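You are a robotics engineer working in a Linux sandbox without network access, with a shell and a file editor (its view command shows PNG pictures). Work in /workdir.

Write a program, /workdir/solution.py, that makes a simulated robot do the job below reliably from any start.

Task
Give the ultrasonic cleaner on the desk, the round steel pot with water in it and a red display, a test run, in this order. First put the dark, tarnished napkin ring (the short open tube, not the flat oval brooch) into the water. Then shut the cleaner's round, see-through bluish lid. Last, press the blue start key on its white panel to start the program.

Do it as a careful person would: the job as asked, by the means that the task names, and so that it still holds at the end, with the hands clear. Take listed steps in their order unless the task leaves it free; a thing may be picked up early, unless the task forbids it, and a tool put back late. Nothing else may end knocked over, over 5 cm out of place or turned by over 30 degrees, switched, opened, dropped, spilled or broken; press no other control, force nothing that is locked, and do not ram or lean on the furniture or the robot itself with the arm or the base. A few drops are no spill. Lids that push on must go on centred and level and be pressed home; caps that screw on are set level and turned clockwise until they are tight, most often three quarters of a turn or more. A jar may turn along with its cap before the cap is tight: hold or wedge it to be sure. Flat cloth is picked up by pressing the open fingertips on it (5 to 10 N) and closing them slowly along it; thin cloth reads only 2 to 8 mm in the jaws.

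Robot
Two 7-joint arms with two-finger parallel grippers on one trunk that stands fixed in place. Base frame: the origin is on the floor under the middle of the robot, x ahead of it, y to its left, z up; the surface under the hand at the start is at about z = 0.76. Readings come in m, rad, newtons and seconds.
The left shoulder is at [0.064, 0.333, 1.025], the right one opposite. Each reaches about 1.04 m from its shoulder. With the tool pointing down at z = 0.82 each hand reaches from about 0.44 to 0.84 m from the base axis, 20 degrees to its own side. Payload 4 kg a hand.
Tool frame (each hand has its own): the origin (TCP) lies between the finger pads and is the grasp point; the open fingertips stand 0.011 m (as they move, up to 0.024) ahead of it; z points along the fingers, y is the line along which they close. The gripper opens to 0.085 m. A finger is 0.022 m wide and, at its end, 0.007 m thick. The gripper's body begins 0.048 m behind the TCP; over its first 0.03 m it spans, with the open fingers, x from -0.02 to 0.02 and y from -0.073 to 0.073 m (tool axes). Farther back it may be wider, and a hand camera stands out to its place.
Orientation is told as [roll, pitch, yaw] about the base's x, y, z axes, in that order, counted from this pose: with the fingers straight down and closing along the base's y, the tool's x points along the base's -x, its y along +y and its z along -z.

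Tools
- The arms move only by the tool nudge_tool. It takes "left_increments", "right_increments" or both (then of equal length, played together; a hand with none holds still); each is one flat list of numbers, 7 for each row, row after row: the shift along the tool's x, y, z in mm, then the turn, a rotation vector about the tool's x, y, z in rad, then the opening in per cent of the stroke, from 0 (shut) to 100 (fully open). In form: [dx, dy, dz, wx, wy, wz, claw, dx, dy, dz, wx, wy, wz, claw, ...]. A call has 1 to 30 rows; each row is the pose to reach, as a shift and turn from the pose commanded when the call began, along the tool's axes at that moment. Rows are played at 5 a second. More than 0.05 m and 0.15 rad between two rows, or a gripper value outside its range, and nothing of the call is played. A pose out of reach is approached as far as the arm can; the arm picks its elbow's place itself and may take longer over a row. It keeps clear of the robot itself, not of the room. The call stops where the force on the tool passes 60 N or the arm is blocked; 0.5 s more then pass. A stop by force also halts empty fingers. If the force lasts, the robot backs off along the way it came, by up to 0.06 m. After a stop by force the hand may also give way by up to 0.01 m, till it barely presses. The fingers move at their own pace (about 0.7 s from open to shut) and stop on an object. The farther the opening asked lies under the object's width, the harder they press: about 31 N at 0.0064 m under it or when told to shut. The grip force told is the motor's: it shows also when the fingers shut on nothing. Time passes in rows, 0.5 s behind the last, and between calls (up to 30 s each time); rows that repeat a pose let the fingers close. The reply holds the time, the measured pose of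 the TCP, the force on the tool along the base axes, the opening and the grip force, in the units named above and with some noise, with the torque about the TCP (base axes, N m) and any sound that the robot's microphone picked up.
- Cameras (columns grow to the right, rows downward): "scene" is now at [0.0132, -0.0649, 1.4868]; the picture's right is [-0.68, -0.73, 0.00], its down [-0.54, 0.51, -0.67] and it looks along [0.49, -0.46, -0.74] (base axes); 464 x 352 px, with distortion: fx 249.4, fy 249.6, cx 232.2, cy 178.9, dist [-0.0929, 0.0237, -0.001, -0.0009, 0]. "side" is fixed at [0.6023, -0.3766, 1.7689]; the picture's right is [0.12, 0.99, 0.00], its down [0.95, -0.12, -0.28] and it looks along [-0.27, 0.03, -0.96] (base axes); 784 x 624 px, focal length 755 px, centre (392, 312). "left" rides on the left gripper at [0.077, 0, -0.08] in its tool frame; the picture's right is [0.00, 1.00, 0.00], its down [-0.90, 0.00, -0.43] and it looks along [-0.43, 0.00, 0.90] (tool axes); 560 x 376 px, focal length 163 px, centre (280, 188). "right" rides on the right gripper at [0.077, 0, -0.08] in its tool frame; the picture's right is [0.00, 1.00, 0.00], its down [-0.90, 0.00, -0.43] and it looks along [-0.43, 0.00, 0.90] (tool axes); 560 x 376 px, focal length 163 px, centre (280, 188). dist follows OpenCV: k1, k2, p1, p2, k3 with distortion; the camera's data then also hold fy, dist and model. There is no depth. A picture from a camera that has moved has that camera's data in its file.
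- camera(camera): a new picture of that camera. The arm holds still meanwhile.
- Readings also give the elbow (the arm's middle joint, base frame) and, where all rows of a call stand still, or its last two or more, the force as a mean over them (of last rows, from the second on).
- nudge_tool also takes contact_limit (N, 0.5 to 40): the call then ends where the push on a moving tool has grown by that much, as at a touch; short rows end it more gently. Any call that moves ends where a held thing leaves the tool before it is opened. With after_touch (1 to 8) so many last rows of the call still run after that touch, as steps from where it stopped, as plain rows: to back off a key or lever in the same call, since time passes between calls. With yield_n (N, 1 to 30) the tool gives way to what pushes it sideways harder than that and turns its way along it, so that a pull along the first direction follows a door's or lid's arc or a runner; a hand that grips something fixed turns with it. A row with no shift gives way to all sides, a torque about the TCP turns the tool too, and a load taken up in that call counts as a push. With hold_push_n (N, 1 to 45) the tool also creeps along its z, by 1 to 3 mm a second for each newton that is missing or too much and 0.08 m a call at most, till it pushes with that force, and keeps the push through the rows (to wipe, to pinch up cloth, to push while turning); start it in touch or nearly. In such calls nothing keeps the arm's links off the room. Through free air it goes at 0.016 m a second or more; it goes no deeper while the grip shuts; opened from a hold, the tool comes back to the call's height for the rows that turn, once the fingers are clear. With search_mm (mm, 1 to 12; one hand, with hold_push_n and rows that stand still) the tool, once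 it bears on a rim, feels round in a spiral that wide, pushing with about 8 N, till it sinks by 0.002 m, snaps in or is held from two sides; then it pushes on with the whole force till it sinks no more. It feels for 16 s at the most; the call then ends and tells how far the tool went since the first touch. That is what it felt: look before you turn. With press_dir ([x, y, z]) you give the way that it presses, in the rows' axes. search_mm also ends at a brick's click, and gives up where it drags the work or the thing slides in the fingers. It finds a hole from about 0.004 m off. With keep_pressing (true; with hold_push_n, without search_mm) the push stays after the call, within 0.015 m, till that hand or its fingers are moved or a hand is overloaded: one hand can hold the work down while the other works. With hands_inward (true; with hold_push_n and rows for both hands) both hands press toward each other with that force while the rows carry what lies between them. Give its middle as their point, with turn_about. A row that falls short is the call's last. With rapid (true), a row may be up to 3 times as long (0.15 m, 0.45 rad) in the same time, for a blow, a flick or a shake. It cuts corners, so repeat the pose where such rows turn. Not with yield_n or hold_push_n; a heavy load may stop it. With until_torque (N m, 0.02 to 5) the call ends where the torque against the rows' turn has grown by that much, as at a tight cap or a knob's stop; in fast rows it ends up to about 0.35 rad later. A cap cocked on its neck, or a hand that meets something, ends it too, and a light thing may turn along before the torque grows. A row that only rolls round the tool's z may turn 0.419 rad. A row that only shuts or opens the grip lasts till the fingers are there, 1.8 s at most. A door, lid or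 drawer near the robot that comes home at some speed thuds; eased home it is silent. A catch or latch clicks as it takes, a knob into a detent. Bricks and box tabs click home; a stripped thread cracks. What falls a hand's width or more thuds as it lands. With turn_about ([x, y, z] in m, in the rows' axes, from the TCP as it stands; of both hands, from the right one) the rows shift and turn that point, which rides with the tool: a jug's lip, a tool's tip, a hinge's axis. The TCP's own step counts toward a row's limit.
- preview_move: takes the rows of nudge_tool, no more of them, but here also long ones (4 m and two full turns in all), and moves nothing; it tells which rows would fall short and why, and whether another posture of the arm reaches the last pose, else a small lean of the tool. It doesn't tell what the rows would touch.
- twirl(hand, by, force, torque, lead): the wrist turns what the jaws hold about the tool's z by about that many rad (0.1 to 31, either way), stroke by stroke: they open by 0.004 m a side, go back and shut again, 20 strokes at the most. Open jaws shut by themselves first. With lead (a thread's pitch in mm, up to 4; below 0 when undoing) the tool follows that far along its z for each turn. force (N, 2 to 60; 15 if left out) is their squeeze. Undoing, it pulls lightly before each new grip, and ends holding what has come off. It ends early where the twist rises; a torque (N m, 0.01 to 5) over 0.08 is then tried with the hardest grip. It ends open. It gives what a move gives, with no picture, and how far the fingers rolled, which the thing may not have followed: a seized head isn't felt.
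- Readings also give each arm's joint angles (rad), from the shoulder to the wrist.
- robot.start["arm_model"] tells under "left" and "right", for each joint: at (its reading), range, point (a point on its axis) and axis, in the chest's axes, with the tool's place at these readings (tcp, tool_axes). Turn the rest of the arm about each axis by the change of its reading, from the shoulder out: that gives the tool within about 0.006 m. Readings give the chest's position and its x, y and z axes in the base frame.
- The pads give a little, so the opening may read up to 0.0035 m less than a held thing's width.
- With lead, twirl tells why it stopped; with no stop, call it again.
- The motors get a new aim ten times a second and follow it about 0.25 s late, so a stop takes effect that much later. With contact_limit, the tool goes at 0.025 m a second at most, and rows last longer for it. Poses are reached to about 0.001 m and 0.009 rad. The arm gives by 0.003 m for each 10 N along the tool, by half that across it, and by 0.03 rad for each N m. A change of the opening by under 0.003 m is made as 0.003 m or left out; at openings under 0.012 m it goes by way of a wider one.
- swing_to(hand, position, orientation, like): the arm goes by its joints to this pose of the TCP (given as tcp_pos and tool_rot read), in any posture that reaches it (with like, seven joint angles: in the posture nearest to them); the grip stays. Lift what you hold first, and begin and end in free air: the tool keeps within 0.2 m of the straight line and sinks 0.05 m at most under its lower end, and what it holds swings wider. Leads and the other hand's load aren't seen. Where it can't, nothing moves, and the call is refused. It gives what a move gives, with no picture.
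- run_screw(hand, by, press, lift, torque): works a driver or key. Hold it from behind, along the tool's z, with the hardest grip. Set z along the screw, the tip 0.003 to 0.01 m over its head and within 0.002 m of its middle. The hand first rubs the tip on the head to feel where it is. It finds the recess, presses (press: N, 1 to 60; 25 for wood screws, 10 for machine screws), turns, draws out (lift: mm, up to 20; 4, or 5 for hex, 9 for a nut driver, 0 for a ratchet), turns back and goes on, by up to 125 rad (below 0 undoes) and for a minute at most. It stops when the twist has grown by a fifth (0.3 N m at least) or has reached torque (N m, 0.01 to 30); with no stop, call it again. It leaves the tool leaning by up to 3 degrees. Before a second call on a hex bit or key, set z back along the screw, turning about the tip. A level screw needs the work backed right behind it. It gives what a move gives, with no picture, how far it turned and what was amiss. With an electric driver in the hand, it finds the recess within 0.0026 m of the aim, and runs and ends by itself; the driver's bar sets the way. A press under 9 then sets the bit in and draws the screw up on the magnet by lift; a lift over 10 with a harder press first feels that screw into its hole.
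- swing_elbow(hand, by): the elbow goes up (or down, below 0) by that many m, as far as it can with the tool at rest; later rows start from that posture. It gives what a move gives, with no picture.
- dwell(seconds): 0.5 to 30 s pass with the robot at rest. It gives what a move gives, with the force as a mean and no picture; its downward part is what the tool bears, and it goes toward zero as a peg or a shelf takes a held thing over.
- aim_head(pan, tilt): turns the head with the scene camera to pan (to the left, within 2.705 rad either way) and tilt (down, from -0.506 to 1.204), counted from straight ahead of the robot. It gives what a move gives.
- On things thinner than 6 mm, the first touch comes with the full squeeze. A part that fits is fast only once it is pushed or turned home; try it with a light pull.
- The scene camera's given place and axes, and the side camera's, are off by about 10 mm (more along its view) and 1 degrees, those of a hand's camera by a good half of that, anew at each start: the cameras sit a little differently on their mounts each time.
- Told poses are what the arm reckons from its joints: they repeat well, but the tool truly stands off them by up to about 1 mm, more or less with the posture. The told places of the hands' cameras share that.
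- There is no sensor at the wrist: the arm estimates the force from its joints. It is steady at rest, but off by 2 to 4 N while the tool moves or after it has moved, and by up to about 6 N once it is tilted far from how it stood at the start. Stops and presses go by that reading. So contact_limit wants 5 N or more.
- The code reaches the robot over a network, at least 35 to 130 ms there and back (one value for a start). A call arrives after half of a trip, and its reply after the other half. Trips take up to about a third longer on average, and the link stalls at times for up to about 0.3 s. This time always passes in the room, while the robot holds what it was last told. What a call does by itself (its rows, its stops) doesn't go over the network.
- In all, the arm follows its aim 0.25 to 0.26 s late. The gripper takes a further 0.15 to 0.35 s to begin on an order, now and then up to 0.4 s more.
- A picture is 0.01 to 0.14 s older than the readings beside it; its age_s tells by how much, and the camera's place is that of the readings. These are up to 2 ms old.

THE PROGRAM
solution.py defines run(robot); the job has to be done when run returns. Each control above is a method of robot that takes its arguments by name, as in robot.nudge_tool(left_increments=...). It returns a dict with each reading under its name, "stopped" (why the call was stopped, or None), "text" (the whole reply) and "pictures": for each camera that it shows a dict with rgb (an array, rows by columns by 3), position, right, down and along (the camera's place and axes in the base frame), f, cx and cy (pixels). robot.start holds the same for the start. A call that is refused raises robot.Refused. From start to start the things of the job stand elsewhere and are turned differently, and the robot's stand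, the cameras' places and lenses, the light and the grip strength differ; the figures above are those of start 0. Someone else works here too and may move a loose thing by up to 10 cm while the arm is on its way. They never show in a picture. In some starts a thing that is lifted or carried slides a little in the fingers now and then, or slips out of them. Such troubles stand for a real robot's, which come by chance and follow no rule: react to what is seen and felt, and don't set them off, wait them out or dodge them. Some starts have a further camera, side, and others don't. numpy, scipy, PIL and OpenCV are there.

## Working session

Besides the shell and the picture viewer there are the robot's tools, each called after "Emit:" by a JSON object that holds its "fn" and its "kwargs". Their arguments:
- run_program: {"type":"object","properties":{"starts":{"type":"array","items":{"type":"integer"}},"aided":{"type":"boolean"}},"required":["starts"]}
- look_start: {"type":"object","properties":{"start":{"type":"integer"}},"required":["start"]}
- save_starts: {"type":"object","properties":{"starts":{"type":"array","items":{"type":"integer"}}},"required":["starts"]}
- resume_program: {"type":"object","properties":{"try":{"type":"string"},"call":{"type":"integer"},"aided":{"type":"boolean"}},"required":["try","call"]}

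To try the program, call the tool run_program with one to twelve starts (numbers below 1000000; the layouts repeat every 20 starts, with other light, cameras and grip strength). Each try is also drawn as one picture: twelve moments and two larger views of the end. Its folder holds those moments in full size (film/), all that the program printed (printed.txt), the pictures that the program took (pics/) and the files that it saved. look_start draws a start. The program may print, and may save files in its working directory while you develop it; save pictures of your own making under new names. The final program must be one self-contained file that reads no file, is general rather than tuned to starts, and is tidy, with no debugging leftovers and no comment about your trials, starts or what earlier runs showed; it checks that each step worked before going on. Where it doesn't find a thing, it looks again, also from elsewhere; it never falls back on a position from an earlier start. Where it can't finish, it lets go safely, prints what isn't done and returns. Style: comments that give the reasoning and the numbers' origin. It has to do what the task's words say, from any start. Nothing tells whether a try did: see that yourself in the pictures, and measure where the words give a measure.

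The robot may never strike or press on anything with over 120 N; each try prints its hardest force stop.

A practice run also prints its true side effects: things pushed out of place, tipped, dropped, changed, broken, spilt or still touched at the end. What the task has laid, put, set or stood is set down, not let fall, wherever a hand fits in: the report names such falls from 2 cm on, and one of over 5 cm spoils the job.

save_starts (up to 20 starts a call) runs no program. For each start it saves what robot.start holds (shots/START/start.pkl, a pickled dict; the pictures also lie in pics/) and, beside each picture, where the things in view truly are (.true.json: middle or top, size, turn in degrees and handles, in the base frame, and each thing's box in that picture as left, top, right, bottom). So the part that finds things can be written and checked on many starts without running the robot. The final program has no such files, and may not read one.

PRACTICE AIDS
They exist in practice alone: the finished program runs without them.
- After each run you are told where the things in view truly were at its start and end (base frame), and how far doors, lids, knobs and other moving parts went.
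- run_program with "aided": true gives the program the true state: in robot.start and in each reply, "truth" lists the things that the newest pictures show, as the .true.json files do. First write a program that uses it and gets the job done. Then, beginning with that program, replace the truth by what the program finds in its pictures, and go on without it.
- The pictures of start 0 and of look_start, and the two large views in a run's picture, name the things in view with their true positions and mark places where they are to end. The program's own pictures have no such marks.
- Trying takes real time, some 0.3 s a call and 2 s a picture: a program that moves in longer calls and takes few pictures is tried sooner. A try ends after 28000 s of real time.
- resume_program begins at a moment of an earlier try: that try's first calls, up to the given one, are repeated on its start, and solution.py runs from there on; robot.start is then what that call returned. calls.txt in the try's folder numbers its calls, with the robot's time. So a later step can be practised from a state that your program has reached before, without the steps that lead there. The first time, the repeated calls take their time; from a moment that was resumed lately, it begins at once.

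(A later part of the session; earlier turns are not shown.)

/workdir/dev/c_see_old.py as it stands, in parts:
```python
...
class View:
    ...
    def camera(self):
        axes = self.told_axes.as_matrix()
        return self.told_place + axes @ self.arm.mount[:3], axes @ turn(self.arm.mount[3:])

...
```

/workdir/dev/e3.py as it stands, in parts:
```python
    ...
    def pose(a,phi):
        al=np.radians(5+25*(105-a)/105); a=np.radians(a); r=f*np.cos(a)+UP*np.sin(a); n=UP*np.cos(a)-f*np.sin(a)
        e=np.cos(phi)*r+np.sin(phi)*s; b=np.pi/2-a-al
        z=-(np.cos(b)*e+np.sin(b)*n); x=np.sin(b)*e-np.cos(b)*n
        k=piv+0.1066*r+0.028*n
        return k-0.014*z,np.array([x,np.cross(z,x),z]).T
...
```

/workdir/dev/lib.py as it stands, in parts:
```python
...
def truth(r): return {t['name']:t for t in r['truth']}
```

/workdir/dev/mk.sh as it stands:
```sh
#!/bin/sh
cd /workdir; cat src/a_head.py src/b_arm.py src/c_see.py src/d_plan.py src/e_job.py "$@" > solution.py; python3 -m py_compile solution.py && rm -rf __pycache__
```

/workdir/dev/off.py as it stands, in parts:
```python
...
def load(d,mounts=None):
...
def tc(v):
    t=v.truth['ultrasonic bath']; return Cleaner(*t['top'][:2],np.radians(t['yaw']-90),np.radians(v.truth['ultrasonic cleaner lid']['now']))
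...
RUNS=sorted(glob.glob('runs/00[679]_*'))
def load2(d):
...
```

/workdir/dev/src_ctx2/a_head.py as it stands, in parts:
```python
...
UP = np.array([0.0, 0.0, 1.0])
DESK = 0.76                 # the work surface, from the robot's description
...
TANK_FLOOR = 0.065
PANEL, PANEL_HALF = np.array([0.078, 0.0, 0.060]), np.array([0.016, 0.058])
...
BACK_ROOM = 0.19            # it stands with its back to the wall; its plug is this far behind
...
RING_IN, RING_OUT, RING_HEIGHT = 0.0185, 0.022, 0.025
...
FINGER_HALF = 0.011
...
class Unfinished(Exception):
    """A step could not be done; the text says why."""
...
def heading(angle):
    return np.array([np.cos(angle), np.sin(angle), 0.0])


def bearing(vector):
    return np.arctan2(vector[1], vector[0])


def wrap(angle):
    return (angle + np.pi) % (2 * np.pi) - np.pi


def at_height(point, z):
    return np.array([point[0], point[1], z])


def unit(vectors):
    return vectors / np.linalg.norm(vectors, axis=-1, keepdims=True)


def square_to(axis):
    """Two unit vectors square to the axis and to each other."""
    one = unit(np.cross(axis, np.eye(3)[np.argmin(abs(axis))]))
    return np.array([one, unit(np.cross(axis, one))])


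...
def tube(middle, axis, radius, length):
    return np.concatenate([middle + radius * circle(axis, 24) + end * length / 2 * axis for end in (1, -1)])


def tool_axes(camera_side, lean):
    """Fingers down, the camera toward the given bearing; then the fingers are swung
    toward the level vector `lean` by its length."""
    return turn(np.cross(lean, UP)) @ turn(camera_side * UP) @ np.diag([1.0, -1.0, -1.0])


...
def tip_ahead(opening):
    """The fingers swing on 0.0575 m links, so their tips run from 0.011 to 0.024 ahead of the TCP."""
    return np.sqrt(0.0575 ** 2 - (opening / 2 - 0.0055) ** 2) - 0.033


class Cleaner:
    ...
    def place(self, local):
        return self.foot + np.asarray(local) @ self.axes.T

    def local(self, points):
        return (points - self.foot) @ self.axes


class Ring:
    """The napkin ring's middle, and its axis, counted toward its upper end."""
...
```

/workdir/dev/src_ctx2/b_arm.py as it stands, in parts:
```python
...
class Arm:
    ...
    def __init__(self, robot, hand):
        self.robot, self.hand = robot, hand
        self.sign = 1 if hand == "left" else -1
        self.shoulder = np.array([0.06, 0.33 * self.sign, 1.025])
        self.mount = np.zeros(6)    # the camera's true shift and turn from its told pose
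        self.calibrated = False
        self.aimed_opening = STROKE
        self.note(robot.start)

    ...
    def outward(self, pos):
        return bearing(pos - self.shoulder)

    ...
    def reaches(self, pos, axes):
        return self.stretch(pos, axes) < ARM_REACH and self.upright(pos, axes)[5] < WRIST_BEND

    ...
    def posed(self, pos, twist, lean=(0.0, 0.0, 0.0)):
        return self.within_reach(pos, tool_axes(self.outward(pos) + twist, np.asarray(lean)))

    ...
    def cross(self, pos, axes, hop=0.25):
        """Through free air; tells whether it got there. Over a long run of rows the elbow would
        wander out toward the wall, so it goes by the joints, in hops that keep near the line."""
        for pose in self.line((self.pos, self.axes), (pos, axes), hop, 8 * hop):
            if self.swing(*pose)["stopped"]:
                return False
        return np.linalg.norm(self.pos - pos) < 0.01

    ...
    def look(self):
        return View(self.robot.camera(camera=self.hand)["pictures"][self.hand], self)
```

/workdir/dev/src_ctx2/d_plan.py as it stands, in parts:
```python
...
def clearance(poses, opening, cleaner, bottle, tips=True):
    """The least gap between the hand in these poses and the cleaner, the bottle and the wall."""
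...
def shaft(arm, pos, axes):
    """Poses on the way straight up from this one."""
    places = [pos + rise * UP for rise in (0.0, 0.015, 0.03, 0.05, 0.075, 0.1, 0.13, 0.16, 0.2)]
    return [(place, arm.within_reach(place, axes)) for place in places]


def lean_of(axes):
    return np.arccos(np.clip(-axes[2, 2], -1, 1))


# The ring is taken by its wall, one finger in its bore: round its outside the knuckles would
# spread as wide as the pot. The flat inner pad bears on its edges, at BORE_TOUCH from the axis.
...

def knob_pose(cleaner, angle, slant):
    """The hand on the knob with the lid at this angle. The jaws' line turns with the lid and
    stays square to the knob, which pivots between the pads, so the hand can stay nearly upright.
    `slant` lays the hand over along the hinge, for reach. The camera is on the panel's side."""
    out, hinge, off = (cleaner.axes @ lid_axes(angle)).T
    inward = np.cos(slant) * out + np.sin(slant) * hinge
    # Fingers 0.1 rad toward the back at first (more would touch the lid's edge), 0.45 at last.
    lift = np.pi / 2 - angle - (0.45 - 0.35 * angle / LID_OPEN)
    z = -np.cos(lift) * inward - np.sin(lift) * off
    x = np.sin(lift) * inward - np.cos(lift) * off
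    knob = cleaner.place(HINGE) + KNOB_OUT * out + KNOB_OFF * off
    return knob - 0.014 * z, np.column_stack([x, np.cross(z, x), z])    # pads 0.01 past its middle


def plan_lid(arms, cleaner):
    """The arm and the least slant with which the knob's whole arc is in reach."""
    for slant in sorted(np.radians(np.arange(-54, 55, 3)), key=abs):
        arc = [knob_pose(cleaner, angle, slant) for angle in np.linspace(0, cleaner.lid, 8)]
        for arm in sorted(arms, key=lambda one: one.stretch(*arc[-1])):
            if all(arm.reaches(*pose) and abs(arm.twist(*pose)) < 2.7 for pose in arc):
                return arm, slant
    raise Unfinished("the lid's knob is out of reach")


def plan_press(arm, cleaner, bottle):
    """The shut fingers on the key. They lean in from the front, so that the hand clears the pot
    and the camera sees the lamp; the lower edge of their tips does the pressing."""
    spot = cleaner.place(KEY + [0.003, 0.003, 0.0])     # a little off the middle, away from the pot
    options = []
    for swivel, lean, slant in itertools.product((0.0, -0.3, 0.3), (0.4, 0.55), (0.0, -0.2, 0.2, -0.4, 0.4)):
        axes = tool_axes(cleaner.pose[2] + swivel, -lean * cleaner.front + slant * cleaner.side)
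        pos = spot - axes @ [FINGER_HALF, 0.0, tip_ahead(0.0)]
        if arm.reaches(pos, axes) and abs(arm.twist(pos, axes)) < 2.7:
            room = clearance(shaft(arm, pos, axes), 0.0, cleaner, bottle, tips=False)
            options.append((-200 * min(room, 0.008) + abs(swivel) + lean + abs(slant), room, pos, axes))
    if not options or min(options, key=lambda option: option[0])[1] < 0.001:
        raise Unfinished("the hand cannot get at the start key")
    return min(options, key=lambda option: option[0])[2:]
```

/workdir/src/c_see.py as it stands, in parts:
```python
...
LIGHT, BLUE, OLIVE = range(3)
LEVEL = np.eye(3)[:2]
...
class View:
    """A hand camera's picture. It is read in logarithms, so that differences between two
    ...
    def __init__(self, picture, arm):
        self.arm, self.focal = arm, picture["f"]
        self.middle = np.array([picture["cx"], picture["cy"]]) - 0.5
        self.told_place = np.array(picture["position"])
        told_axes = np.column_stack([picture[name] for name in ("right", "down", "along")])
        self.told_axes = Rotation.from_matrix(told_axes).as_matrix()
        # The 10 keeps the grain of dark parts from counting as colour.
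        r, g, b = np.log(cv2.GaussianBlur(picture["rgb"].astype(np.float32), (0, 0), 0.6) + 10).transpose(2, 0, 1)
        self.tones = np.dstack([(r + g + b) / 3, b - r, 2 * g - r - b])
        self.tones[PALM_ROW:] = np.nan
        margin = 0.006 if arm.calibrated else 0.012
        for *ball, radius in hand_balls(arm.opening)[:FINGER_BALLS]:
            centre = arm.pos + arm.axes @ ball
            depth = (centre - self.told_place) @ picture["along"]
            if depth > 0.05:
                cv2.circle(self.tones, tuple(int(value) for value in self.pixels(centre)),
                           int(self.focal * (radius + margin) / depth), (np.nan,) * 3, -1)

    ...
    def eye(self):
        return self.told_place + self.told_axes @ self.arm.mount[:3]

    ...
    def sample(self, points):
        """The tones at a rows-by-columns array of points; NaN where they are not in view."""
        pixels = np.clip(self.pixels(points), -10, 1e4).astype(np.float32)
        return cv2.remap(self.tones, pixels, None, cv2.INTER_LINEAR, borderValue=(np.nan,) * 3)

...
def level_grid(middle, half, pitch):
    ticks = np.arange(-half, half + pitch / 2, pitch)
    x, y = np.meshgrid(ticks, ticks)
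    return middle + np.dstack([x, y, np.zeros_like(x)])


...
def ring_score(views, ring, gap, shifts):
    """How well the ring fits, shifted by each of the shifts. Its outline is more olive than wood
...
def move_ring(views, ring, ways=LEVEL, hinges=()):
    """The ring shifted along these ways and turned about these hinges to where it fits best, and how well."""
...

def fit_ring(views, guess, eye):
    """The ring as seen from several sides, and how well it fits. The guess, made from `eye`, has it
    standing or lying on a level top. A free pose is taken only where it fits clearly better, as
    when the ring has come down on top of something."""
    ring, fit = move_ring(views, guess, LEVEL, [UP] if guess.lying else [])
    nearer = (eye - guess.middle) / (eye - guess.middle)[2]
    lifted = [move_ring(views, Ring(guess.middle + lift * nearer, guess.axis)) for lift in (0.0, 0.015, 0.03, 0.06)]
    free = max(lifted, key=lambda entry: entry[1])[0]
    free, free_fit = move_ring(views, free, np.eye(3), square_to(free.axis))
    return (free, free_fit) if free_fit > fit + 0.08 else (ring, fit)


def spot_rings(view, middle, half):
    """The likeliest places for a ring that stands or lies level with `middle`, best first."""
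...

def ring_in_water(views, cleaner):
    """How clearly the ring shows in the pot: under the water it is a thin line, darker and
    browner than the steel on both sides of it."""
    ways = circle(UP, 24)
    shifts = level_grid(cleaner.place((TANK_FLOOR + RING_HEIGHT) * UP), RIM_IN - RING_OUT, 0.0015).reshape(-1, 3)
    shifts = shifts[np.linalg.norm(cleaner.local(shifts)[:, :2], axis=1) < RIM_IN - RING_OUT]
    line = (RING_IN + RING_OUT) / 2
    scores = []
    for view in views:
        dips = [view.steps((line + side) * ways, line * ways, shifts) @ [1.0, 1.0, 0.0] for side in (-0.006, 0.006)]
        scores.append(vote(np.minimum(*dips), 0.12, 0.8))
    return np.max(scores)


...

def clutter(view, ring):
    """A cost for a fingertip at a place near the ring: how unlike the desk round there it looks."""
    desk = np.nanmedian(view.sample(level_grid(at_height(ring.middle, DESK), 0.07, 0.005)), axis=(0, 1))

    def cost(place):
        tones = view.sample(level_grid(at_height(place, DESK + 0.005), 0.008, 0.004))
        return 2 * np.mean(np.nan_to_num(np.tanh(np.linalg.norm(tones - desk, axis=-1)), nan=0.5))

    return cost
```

View /workdir/dev/m.png

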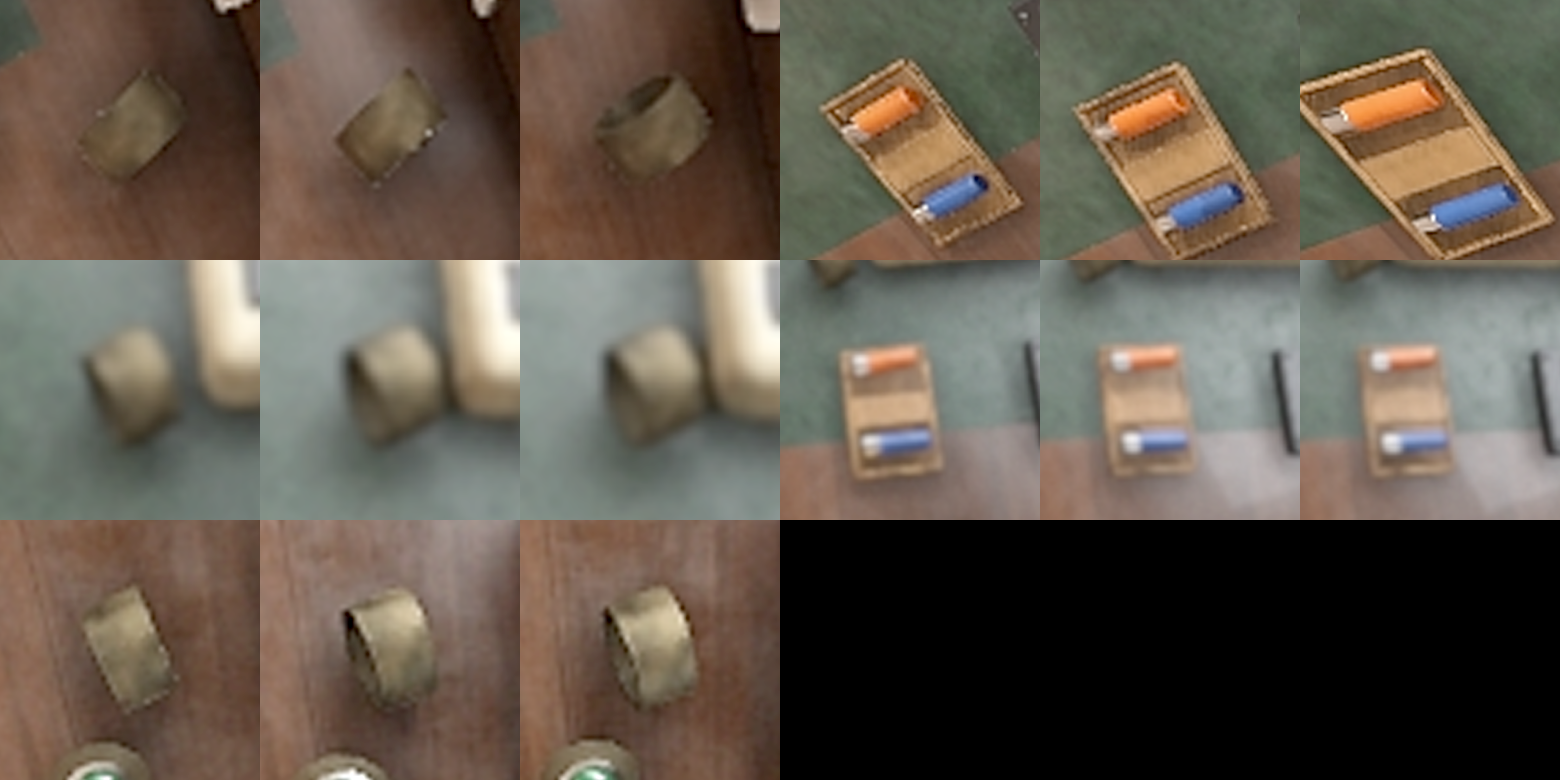

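```bash
cd /workdir && cat > dev/t16.py <<'E'
exec(open('dev/off.py').read())
for d,i in (('runs/011_start10',17),('runs/011_start14',12),('runs/011_start19',12)):
    V=load2(d); v=V[i]; c=np.array(v.truth['napkin ring']['centre']); cl=tc(v)
    def tone(u,p,h=0.006): return np.nanmedian(u.sample(level_grid(p,h,0.002)),axis=(0,1))
    print(d)
    for u in V[i:i+3]:
        w=tone(u,cl.place(PANEL-[0,0.045,0]))
        print('  white',w,'ring',tone(u,c+0.02*UP),'tray',tone(u,cl.place([0.145,-0.275,0.02])),'brooch',tone(u,cl.place([0.2,0.06,0.01]),0.018))
    f=spot_rings(v,at_height(c,DESK),0.32); done=[]
    early=[u for u in V[:i] if 'x_views' not in u.tag and u.arm.calibrated and 'locate' in u.tag]
    for g,s in f:
        if any(np.linalg.norm(g.middle-o.middle)<0.03 and g.lying==o.lying for o in done): continue
        done.append(g)
        sh=level_grid(np.zeros(3),0.004,0.002).reshape(-1,3)
        print('   %.2f'%s,'L' if g.lying else 'U','d=%.3f'%np.linalg.norm(g.middle-c),np.array([ring_score([u],g,0.005,sh).max() for u in early]))
        if len(done)==6: break
E
python3 dev/t16.py 2>&1 | grep -v -i warn
```

```text
  def tone(u,p,h=0.006): return np.nanmedian(u.sample(level_grid(p,h,0.002)),axis=(0,1))
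runs/011_start10
  white [ 5.446 -0.098  0.011] ring [ 4.205 -0.592  0.162] tray [ 4.206 -1.172  0.07 ] brooch [ 4.347 -0.418  0.131]
  white [ 5.518 -0.087  0.011] ring [ 4.388 -0.535  0.155] tray [ 4.155 -1.414  0.047] brooch [nan nan nan]
  white [ 5.494 -0.092  0.008] ring [ 4.171 -0.586  0.161] tray [ 4.231 -0.974  0.088] brooch [nan nan nan]
   0.73 L d=0.300 [0.    0.014 0.    0.488 0.108 0.369]
   0.58 L d=0.178 [0.    0.388 0.    0.    0.17  0.   ]
   0.55 L d=0.001 [0.    0.302 0.    0.    0.27  0.   ]
   0.55 L d=0.340 [0.23  0.056 0.306 0.143 0.01  0.153]
   0.54 L d=0.213 [ 0.067  0.058  0.329  0.    -0.026  0.136]
   0.48 L d=0.251 [0.102 0.083 0.074 0.    0.186 0.   ]
runs/011_start14
  white [nan nan nan] ring [ 4.813 -0.362  0.153] tray [ 4.686 -0.491 -0.003] brooch [nan nan nan]
  white [ 5.534 -0.013  0.008] ring [ 4.939 -0.33   0.146] tray [ 4.879 -0.382  0.   ] brooch [nan nan nan]
  white [ 5.525 -0.017  0.009] ring [ 4.943 -0.324  0.138] tray [ 4.869 -0.395 -0.006] brooch [nan nan nan]
   0.66 L d=0.001 [0.    0.    0.    0.046 0.    0.044]
   0.53 L d=0.369 [0.    0.329 0.    0.116 0.267 0.106]
   0.50 L d=0.111 [0.104 0.    0.413 0.435 0.111 0.407]
   0.46 L d=0.476 [0.    0.015 0.    0.    0.043 0.   ]
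   0.44 U d=0.113 [0.389 0.    0.476 0.487 0.361 0.439]
   0.42 U d=0.377 [0.    0.336 0.    0.108 0.337 0.18 ]
runs/011_start19
  white [ 5.57  -0.014  0.012] ring [ 4.423 -0.476  0.18 ] tray [nan nan nan] brooch [ 4.378 -0.379  0.12 ]
  white [ 5.578 -0.    -0.001] ring [ 4.631 -0.433  0.174] tray [nan nan nan] brooch [ 4.482 -0.325  0.109]
  white [ 5.575  0.    -0.001] ring [ 4.525 -0.445  0.179] tray [nan nan nan] brooch [ 4.472 -0.331  0.128]
   0.64 L d=0.001 [0.027 0.038 0.204 0.051 0.157 0.04 ]
   0.54 L d=0.162 [0.088 0.248 0.488 0.221 0.243 0.151]
   0.49 L d=0.345 [0.189 0.239 0.223 0.    0.139 0.187]
   0.48 L d=0.394 [0.111 0.125 0.214 0.    0.088 0.   ]
   0.48 L d=0.170 [0.205 0.085 0.467 0.223 0.225 0.128]
   0.46 L d=0.305 [0.015 0.122 0.126 0.021 0.068 0.069]
```

```bash
cd /workdir && cat > dev/t17.py <<'E'
exec(open('dev/off.py').read())
import warnings; warnings.simplefilter('ignore')
M=pickle.load(open('dev/mounts_true.pkl','rb'))
def tone(u,p,h=0.004): return np.nanmedian(u.sample(level_grid(p,h,0.002)),axis=(0,1))
for d in RUNS:
    try: V,arms=load(d,M)
    except Exception as e: print(d,e); continue
    for h in arms:
        W=[];R=[];T=[];B=[]
        for u in V:
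            if u.hand!=h or not u.arm.calibrated or 'ultrasonic bath' not in u.truth: continue
            cl=tc(u); W.append(tone(u,cl.place(PANEL-[0,0.045,0]))); T.append(tone(u,cl.place([0.155,-0.26,0.02]))); B.append(tone(u,cl.place([0.3,-0.35,0.0]),0.02))
            t=u.truth.get('napkin ring')
            if t and t['centre'][2]<0.775:
                c=np.array(t['centre']); s=u.eye-c
                if 0.6<np.hypot(*s[:2])/s[2]<2 and np.linalg.norm(s)<0.55: R.append(tone(u,c+RING_OUT*heading(bearing(s)),0.002))
        if W: print(d,h,'white',np.nanmedian(W,0),'ring',len(R),np.nanmedian(R,0) if R else '','tray',np.nanmedian(T,0),'blot',np.nanmedian(B,0))
E
python3 dev/t17.py
```

```text
runs/006_start1 right white [ 5.579 -0.     0.   ] ring 0  tray [ 4.96  -0.647  0.077] blot [ 4.651 -0.036  0.356]
runs/006_start12 left white [ 5.381 -0.043 -0.004] ring 1 [ 3.298 -0.08  -0.013] tray [ 4.736 -0.686  0.089] blot [ 4.302 -0.019  0.369]
runs/006_start12 right white [ 5.577 -0.002  0.002] ring 8 [ 3.5   -0.358  0.026] tray [ 4.764 -0.636  0.053] blot [ 4.574 -0.016  0.343]
runs/006_start15 left white [ 5.558 -0.014 -0.007] ring 4 [ 3.307 -0.602  0.085] tray [ 4.921 -0.564  0.022] blot [4.385 0.044 0.368]
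runs/006_start15 right white [ 5.547 -0.037  0.013] ring 0  tray [ 4.63  -0.623  0.034] blot [ 4.501 -0.026  0.322]
runs/007_start10 right white [ 5.454 -0.091  0.011] ring 4 [ 3.574 -0.629  0.168] tray [ 4.779 -0.716  0.073] blot [ 4.371 -0.103  0.346]
runs/007_start11 right white [5.576 0.005 0.004] ring 4 [ 4.213 -0.5    0.214] tray [ 4.753 -0.622  0.091] blot [ 4.577 -0.011  0.389]
runs/007_start14 right white [ 5.517 -0.012  0.004] ring 1 [ 3.501 -0.592  0.178] tray [ 4.659 -0.608  0.022] blot [4.461 0.    0.323]
runs/007_start18 right white [ 5.517 -0.042  0.018] ring 4 [ 3.744 -0.545  0.171] tray [ 4.811 -0.629  0.07 ] blot [4.518 0.011 0.21 ]
runs/007_start6 left white [5.473 0.021 0.002] ring 1 [ 3.427 -0.623  0.151] tray [ 4.768 -0.601  0.069] blot [4.388 0.043 0.351]
runs/007_start6 right white [ 5.569 -0.025  0.011] ring 0  tray [ 4.653 -0.721  0.009] blot [ 4.571 -0.099  0.309]
runs/007_start7 right white [ 5.561 -0.042  0.007] ring 4 [ 3.832 -0.581  0.147] tray [ 4.901 -0.726  0.063] blot [ 4.521 -0.067  0.338]
runs/007_start8 left white [5.538 0.052 0.036] ring 1 [ 3.325 -0.544  0.18 ] tray [ 4.956 -0.562  0.135] blot [4.62  0.088 0.392]
runs/007_start8 right white [5.575 0.008 0.004] ring 0  tray [ 4.613 -0.553  0.063] blot [4.594 0.038 0.379]
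runs/007_start9 right white [ 5.5   -0.032 -0.   ] ring 1 [ 3.568 -0.575  0.153] tray [ 4.716 -0.63   0.062] blot [ 4.435 -0.012  0.347]
runs/009_start12 left white [ 5.384 -0.043 -0.005] ring 3 [ 3.535 -0.654  0.102] tray [ 4.772 -0.648  0.069] blot [ 4.323 -0.05   0.332]
runs/009_start12 right white [ 5.56  -0.011  0.002] ring 4 [ 3.463 -0.567  0.059] tray [ 4.847 -0.702  0.119] blot [ 4.539 -0.052  0.339]
runs/009_start6 left white [5.503 0.023 0.004] ring 4 [ 3.385 -0.579  0.143] tray [ 4.793 -0.634  0.064] blot [4.433 0.03  0.34 ]
runs/009_start6 right white [ 5.548 -0.063  0.006] ring 6 [ 3.403 -0.787  0.101] tray [ 4.723 -0.827 -0.006] blot [ 4.568 -0.14   0.296]
runs/009_start7 right white [ 5.553 -0.064  0.035] ring 7 [ 4.078 -0.57   0.183] tray [ 4.984 -0.695  0.07 ] blot [ 4.527 -0.17   0.333]
runs/009_start8 left white [5.548 0.051 0.035] ring 4 [ 3.31  -0.579  0.188] tray [ 4.943 -0.55   0.119] blot [4.522 0.05  0.383]
runs/009_start8 right white [5.578 0.    0.001] ring 10 [ 3.418 -0.561  0.164] tray [ 4.875 -0.646  0.108] blot [4.632 0.003 0.364]
runs/009_start9 right white [ 5.525 -0.034 -0.   ] ring 5 [ 3.956 -0.531  0.189] tray [ 4.912 -0.602  0.069] blot [ 4.487 -0.08   0.33 ]
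```

```bash
cd /workdir && python3 - <<'E'
p='src/c_see.py'; s=open(p).read()
a=s.index('def fit_ring('); b=s.index('def ring_in_water(')
s=s[:a]+'''def fit_ring(views, guesses, eye):
    """The ring as seen from several sides, and how well it fits. The guesses, made from `eye`, have
    it standing or lying level. A free pose is taken only where it fits clearly better, as when the
    ring has come down on something; the lifts tried run up to the panel's height."""
    def best(fits):
        return max(fits, key=lambda entry: entry[1])

    ring, fit = best(move_ring(views, guess, LEVEL, [UP] if guess.lying else []) for guess in guesses)
    free, _ = best(move_ring(views, Ring(guess.middle + lift * (eye - guess.middle) / (eye - guess.middle)[2], guess.axis))
                   for guess in guesses for lift in (0.0, 0.015, 0.03, 0.06))
    free, free_fit = move_ring(views, free, np.eye(3), square_to(free.axis))
    lowest = tube(free.middle, free.axis, RING_OUT, RING_HEIGHT)[:, 2].min()
    return (free, free_fit) if free_fit > fit + 0.08 and lowest > DESK - 0.005 else (ring, fit)


def is_new(view, ring):
    """Whether the colour at the ring differs from that in the first picture from the same pose.
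    Grain makes about 0.04, the ring on wood or on the desk pad 0.3 or more."""
    if view.before is None:
        return False
    wall = tube(ring.middle, ring.axis, RING_IN, RING_HEIGHT / 2)[None]
    change = (view.sample(wall) - view.before.sample(wall))[..., [BLUE, OLIVE]]
    return np.mean(np.linalg.norm(change, axis=-1) > 0.15) > 0.5


def spot_rings(view, cleaner):
    """The likely rings on the desk and in the pot, best first. One that has fallen on its side
    shows no bore from above and is like many small things, so it counts only where it is new."""
    shifts = level_grid(np.zeros(3), 0.04, 0.004).reshape(-1, 3)
    tiles = [*level_grid(np.array([0.16, -0.16, 0.0]), 0.4, 0.08).reshape(-1, 3), TANK_FLOOR * UP]
    poses = [(RING_HEIGHT / 2, UP)]
    if view.before is not None:
        poses += [(RING_OUT, heading(way)) for way in np.arange(6) * np.pi / 6]
    found = []
    for tile, (height, axis) in itertools.product(cleaner.place(tiles), poses):
        if cleaner.local(tile)[0] > -BACK_ROOM and np.isfinite(view.sample(tile + shifts[None])).any():
            scores = ring_score([view], Ring(tile + height * UP, axis), 0.005, shifts)
            ring = Ring(tile + height * UP + shifts[scores.argmax()], axis)
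            if scores.max() > (0.35 if is_new(view, ring) else np.inf if ring.lying else 0.45):
                found.append((scores.max(), ring))
    return [ring for _, ring in sorted(found, key=lambda entry: -entry[0])]


'''+s[b:]
s=s.replace('''        # The 10 keeps''','''        self.before = next((old for old in arm.views if np.linalg.norm(old.told_place - self.told_place) < 0.03
                            and np.linalg.norm(old.told_axes - self.told_axes) < 0.2), None)
        # The 10 keeps''')
a=s.index('def clutter(')
s=s[:a]+'''def clutter(view, middle, span):
    """A cost from 0 to 2 for a patch of the desk: how unlike the desk within `span` of `middle` it looks."""
    desk = np.nanmedian(view.sample(level_grid(at_height(middle, DESK), span, 0.005)), axis=(0, 1))

    def cost(place, half):
        tones = view.sample(level_grid(at_height(place, DESK + 0.005), half, 0.004))
        return 2 * np.mean(np.nan_to_num(np.tanh(np.linalg.norm(tones - desk, axis=-1)), nan=0.5))

    return cost
'''
open(p,'w').write(s)

p='src/b_arm.py'; s=open(p).read()
s=s.replace('''        self.calibrated = False
''','''        self.calibrated = False
        self.views = []
''')
s=s.replace('''        return View(self.robot.camera(camera=self.hand)["pictures"][self.hand], self)''','''        self.views.append(View(self.robot.camera(camera=self.hand)["pictures"][self.hand], self))
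        return self.views[-1]''')
open(p,'w').write(s)

p='src/d_plan.py'; s=open(p).read()
a=s.index('# The ring is taken by its wall'); b=s.index('def knob_pose(')
s=s[:a]+'''def cheapest(arm, options, opening, cleaner, bottle, purpose, tips=True):
    """Of the options (cost, pos, axes), the best pose once the room on the way down to it is counted
    in: the first 5 mm, which cover the errors of sight, weigh most, and more than 20 mm is no gain."""
    rated = []
    for cost, pos, axes in options:
        if arm.reaches(pos, axes) and abs(arm.twist(pos, axes)) < TWIST_RANGE:
            room = clearance(shaft(arm, pos, axes), opening, cleaner, bottle, tips)
            if room > 0.001:
                rated.append((cost - 100 * min(room, 0.005) - 80 * min(room, 0.02), pos, axes))
    if not rated:
        raise Unfinished("the hand has no room to " + purpose)
    return min(rated, key=lambda option: option[0])[1:]


# A standing ring is taken by its wall, one finger in its bore: round its outside the knuckles
# would spread as wide as the pot. The flat inner pad bears on its edges, BORE_TOUCH from the axis.
BORE_TOUCH = np.sqrt(RING_IN ** 2 - FINGER_HALF ** 2)
WALL_MIDDLE = (BORE_TOUCH + RING_OUT) / 2
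WALL_OPENING = 0.028        # puts the inner finger in the middle of the bore
RELEASE_OPENING = 0.018     # frees the wall and still fits the pot
TIP_LIFT = 0.008            # fingertips over the ring's foot: a deep grip that spares the desk

# A lying ring is taken by its two ends, with the fingertips 6 mm short of its axis.
ENDS_OPENING = RING_HEIGHT + 0.016
ENDS_AHEAD = tip_ahead(RING_HEIGHT) + 0.006
STAND_ROLL = np.radians(52)     # it tips onto its end from 30 degrees; the knuckles stay 2 cm up

TWISTS = np.radians(np.arange(-120, 121, 15))
LEANS = [np.zeros(3)] + [size * heading(way) for size in (0.2, 0.4) for way in np.arange(8) * np.pi / 4]


def plan_wall_grip(arm, ring, cleaner, bottle, clutter):
    """Most nearly along the ring's axis, and with bare desk under the outer finger."""
    tilt = -np.arccos(min(ring.axis[2], 1.0)) * heading(bearing(ring.axis))
    hold = (RING_HEIGHT - TIP_LIFT) / 2     # leaning fingers cross the wall's middle halfway down their hold
    options = []
    for twist, lean in itertools.product(TWISTS, LEANS):
        axes = arm.posed(ring.middle + 0.03 * UP, twist, tilt + lean)
        skew, askew = np.arccos(min(-axes[:, 2] @ ring.axis, 1.0)), axes[:, 1] @ ring.axis
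        for side in (-1, 1):
            out = side * unit(axes[:, 1] - askew * ring.axis)
            pos = ring.foot + WALL_MIDDLE * out + (TIP_LIFT + hold) * ring.axis - (tip_ahead(0.01) - hold) * axes[:, 2]
            outer_tip = ring.foot + (WALL_MIDDLE + WALL_OPENING / 2 + 0.004) * out
            options.append((2 * skew + 2 * abs(askew) + 0.05 * abs(twist) + clutter(outer_tip, 0.008), pos, axes))
    return cheapest(arm, options, WALL_OPENING, cleaner, bottle, "take the ring")


def plan_ends_grip(arm, ring, cleaner, bottle):
    """With the jaws' line most nearly along the ring's axis."""
    options = []
    for side, lean in itertools.product((-1, 1), LEANS):
        twist = wrap(bearing(ring.axis) + side * np.pi / 2 - arm.outward(ring.middle))
        axes = arm.posed(ring.middle + 0.045 * UP, twist, lean)
        askew = np.linalg.norm(np.cross(axes[:, 1], ring.axis))
        options.append((lean_of(axes) + 3 * askew + 0.05 * abs(twist), ring.middle - ENDS_AHEAD * axes[:, 2], axes))
    return cheapest(arm, options, ENDS_OPENING, cleaner, bottle, "take the fallen ring")


def plan_stand_up(arm, cleaner, bottle, clutter):
    """The pose that puts a ring, held by its ends, on bare desk before the cleaner, rolled so far
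    that it will settle on one end. The wrist has to stay out in front of its shoulder."""
    height = RING_OUT * np.cos(STAND_ROLL) + RING_HEIGHT / 2 * np.sin(STAND_ROLL)
    options = []
    for spot in cleaner.place(level_grid(np.array([0.22, -0.08, height]), 0.075, 0.03).reshape(-1, 3)):
        for off_outward, side in itertools.product(np.radians(np.arange(-90, 91, 30)), (-1, 1)):
            way = arm.outward(spot) + off_outward
            axes = tool_axes(way + side * np.pi / 2, STAND_ROLL * heading(way))
            pos = spot - ENDS_AHEAD * axes[:, 2]
            if arm.elbow_room(pos, axes) > 0.05:
                turning = abs(arm.twist(pos, axes) - arm.twist(arm.pos, arm.axes))
                bareness = clutter(spot, 0.04) + clutter(spot - 0.06 * heading(way), 0.02)
                options.append((3 * bareness + 0.5 * abs(off_outward) + 0.1 * turning, pos, axes))
    options.sort(key=lambda option: option[0])
    return cheapest(arm, options, ENDS_OPENING, cleaner, bottle, "stand the ring up")


def plan_set_down(arm, held, cleaner, bottle):
    """The pose that stands the ring near the middle of the tank's floor; `held` is its foot in the tool's axes."""
    floor = cleaner.place([0.0, 0.0, TANK_FLOOR])
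    shifts = [np.zeros(3)] + [size * heading(way) for size in (0.008, 0.015) for way in np.arange(12) * np.pi / 6]
    options = []
    for twist, shift in itertools.product(TWISTS, shifts):
        pos = floor + shift + 0.03 * UP
        for _ in range(3):      # the lean that reach asks for moves the TCP, and that the lean
            axes = arm.posed(pos + 0.002 * UP, twist)
            pos = floor + shift - axes @ held + RING_OUT * np.sin(lean_of(axes)) * UP
        turning = abs(twist - arm.twist(arm.pos, arm.axes))
        options.append((10 * np.linalg.norm(shift) + lean_of(axes) + 0.05 * turning, pos, axes))
    return cheapest(arm, options, RELEASE_OPENING, cleaner, bottle, "go into the pot")


'''+s[b:]
a=s.index('        if arm.reaches(pos, axes) and abs(arm.twist(pos, axes)) < 2.7:\n            room = clearance(shaft(arm, pos, axes), 0.0')
s=s[:a]+'''        options.append((abs(swivel) + lean + abs(slant), pos, axes))
    return cheapest(arm, options, 0.0, cleaner, bottle, "press the start key", tips=False)
'''
s=s.replace("abs(arm.twist(*pose)) < 2.7","abs(arm.twist(*pose)) < TWIST_RANGE")
open(p,'w').write(s)
E
grep -n "range" -A3 dev/kin.py | head -20; python3 -c "
import pickle
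s=pickle.load(open('shots/0/start.pkl','rb'))
for j in s['arm_model']['right']['joints'] if 'joints' in s['arm_model']['right'] else s['arm_model']['right'].items(): print(j)"; cat dev/sm.py | head -50
```

```text
9:        s.at=np.array(m['at']); s.range=np.array(m['range']); s.pt=np.array(m['point'])@A.T+c
10-        s.ax=np.array(m['axis'])@A.T; s.ax/=np.linalg.norm(s.ax,axis=1)[:,None]
11-        s.tcp=A@m['tcp']+c; s.R=A@np.array(m['tool_axes']).T
12-    def fk(s,q):
--
14:        for i in range(7):
15-            P.append(R@s.pt[i]+t); Ax.append(R@s.ax[i])
16-            Ri=rotv(s.ax[i]*(q[i]-s.at[i])); t=t+R@(s.pt[i]-Ri@s.pt[i]); R=R@Ri
17-        return R@s.tcp+t,R@s.R,np.array(P),np.array(Ax)
--
20:        for k in range(n):
21-            p1,R1,P,Ax=s.fk(q)
22-            e=np.r_[p-p1,0.3*Rot.from_matrix(R@R1.T).as_rotvec()]
23-            if np.linalg.norm(e)<2e-4: break
--
26:            q=np.clip(q+dq*min(1,0.3/abs(dq).max()),s.range[:,0],s.range[:,1])
27-        return q,np.linalg.norm(e)
('at', [0.08936, 0.13718, 0.64158, 1.4111, -0.08238, 1.61967, -2.59722])
('range', [[-3.05433, 3.05433], [-2.19911, 2.19911], [-3.05433, 3.05433], [0.03491, 2.53073], [-3.05433, 3.05433], [-2.04204, 2.04204], [-3.05433, 3.05433]])
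('point', [[0.06, -0.33, -0.1284], [0.0605, -0.3354, 0.0], [0.0897, -0.3391, 0.2084], [0.1216, -0.3312, 0.4163], [0.3031, -0.4334, 0.4261], [0.3937, -0.488, 0.4313], [0.3939, -0.4878, 0.2638]])
('axis', [[0.0, 0.0, 1.0], [-0.0892, 0.996, 0.0], [-0.1361, -0.0122, -0.9906], [0.5191, 0.8508, -0.0818], [-0.8547, 0.5167, -0.0494], [0.5173, 0.8558, 0.0004], [-0.0007, -0.0001, 1.0]])
('slides', [False, False, False, False, False, False, False])
('tcp', [0.394, -0.4878, 0.1218])
('tool_axes', [[-1.0, -0.0006, -0.0007], [-0.0006, 1.0, 0.0001], [0.0007, 0.0001, -1.0]])
import pickle,cv2,numpy as np,sys
S=pickle.load(open(sys.argv[1]+'/shots.pkl','rb'))
ids=list(map(int,sys.argv[2:])) or range(len(S))
ims=[S[i]['pic']['rgb'][...,::-1].copy() for i in ids]
for i,im in zip(ids,ims): cv2.putText(im,str(i),(5,20),0,0.7,(0,255,255),2)
ims=[cv2.resize(im,(560,376)) for im in ims]
while len(ims)%3: ims.append(ims[0]*0)
cv2.imwrite('dev/m.png',np.vstack([np.hstack(ims[k:k+3]) for k in range(0,len(ims),3)]))
```

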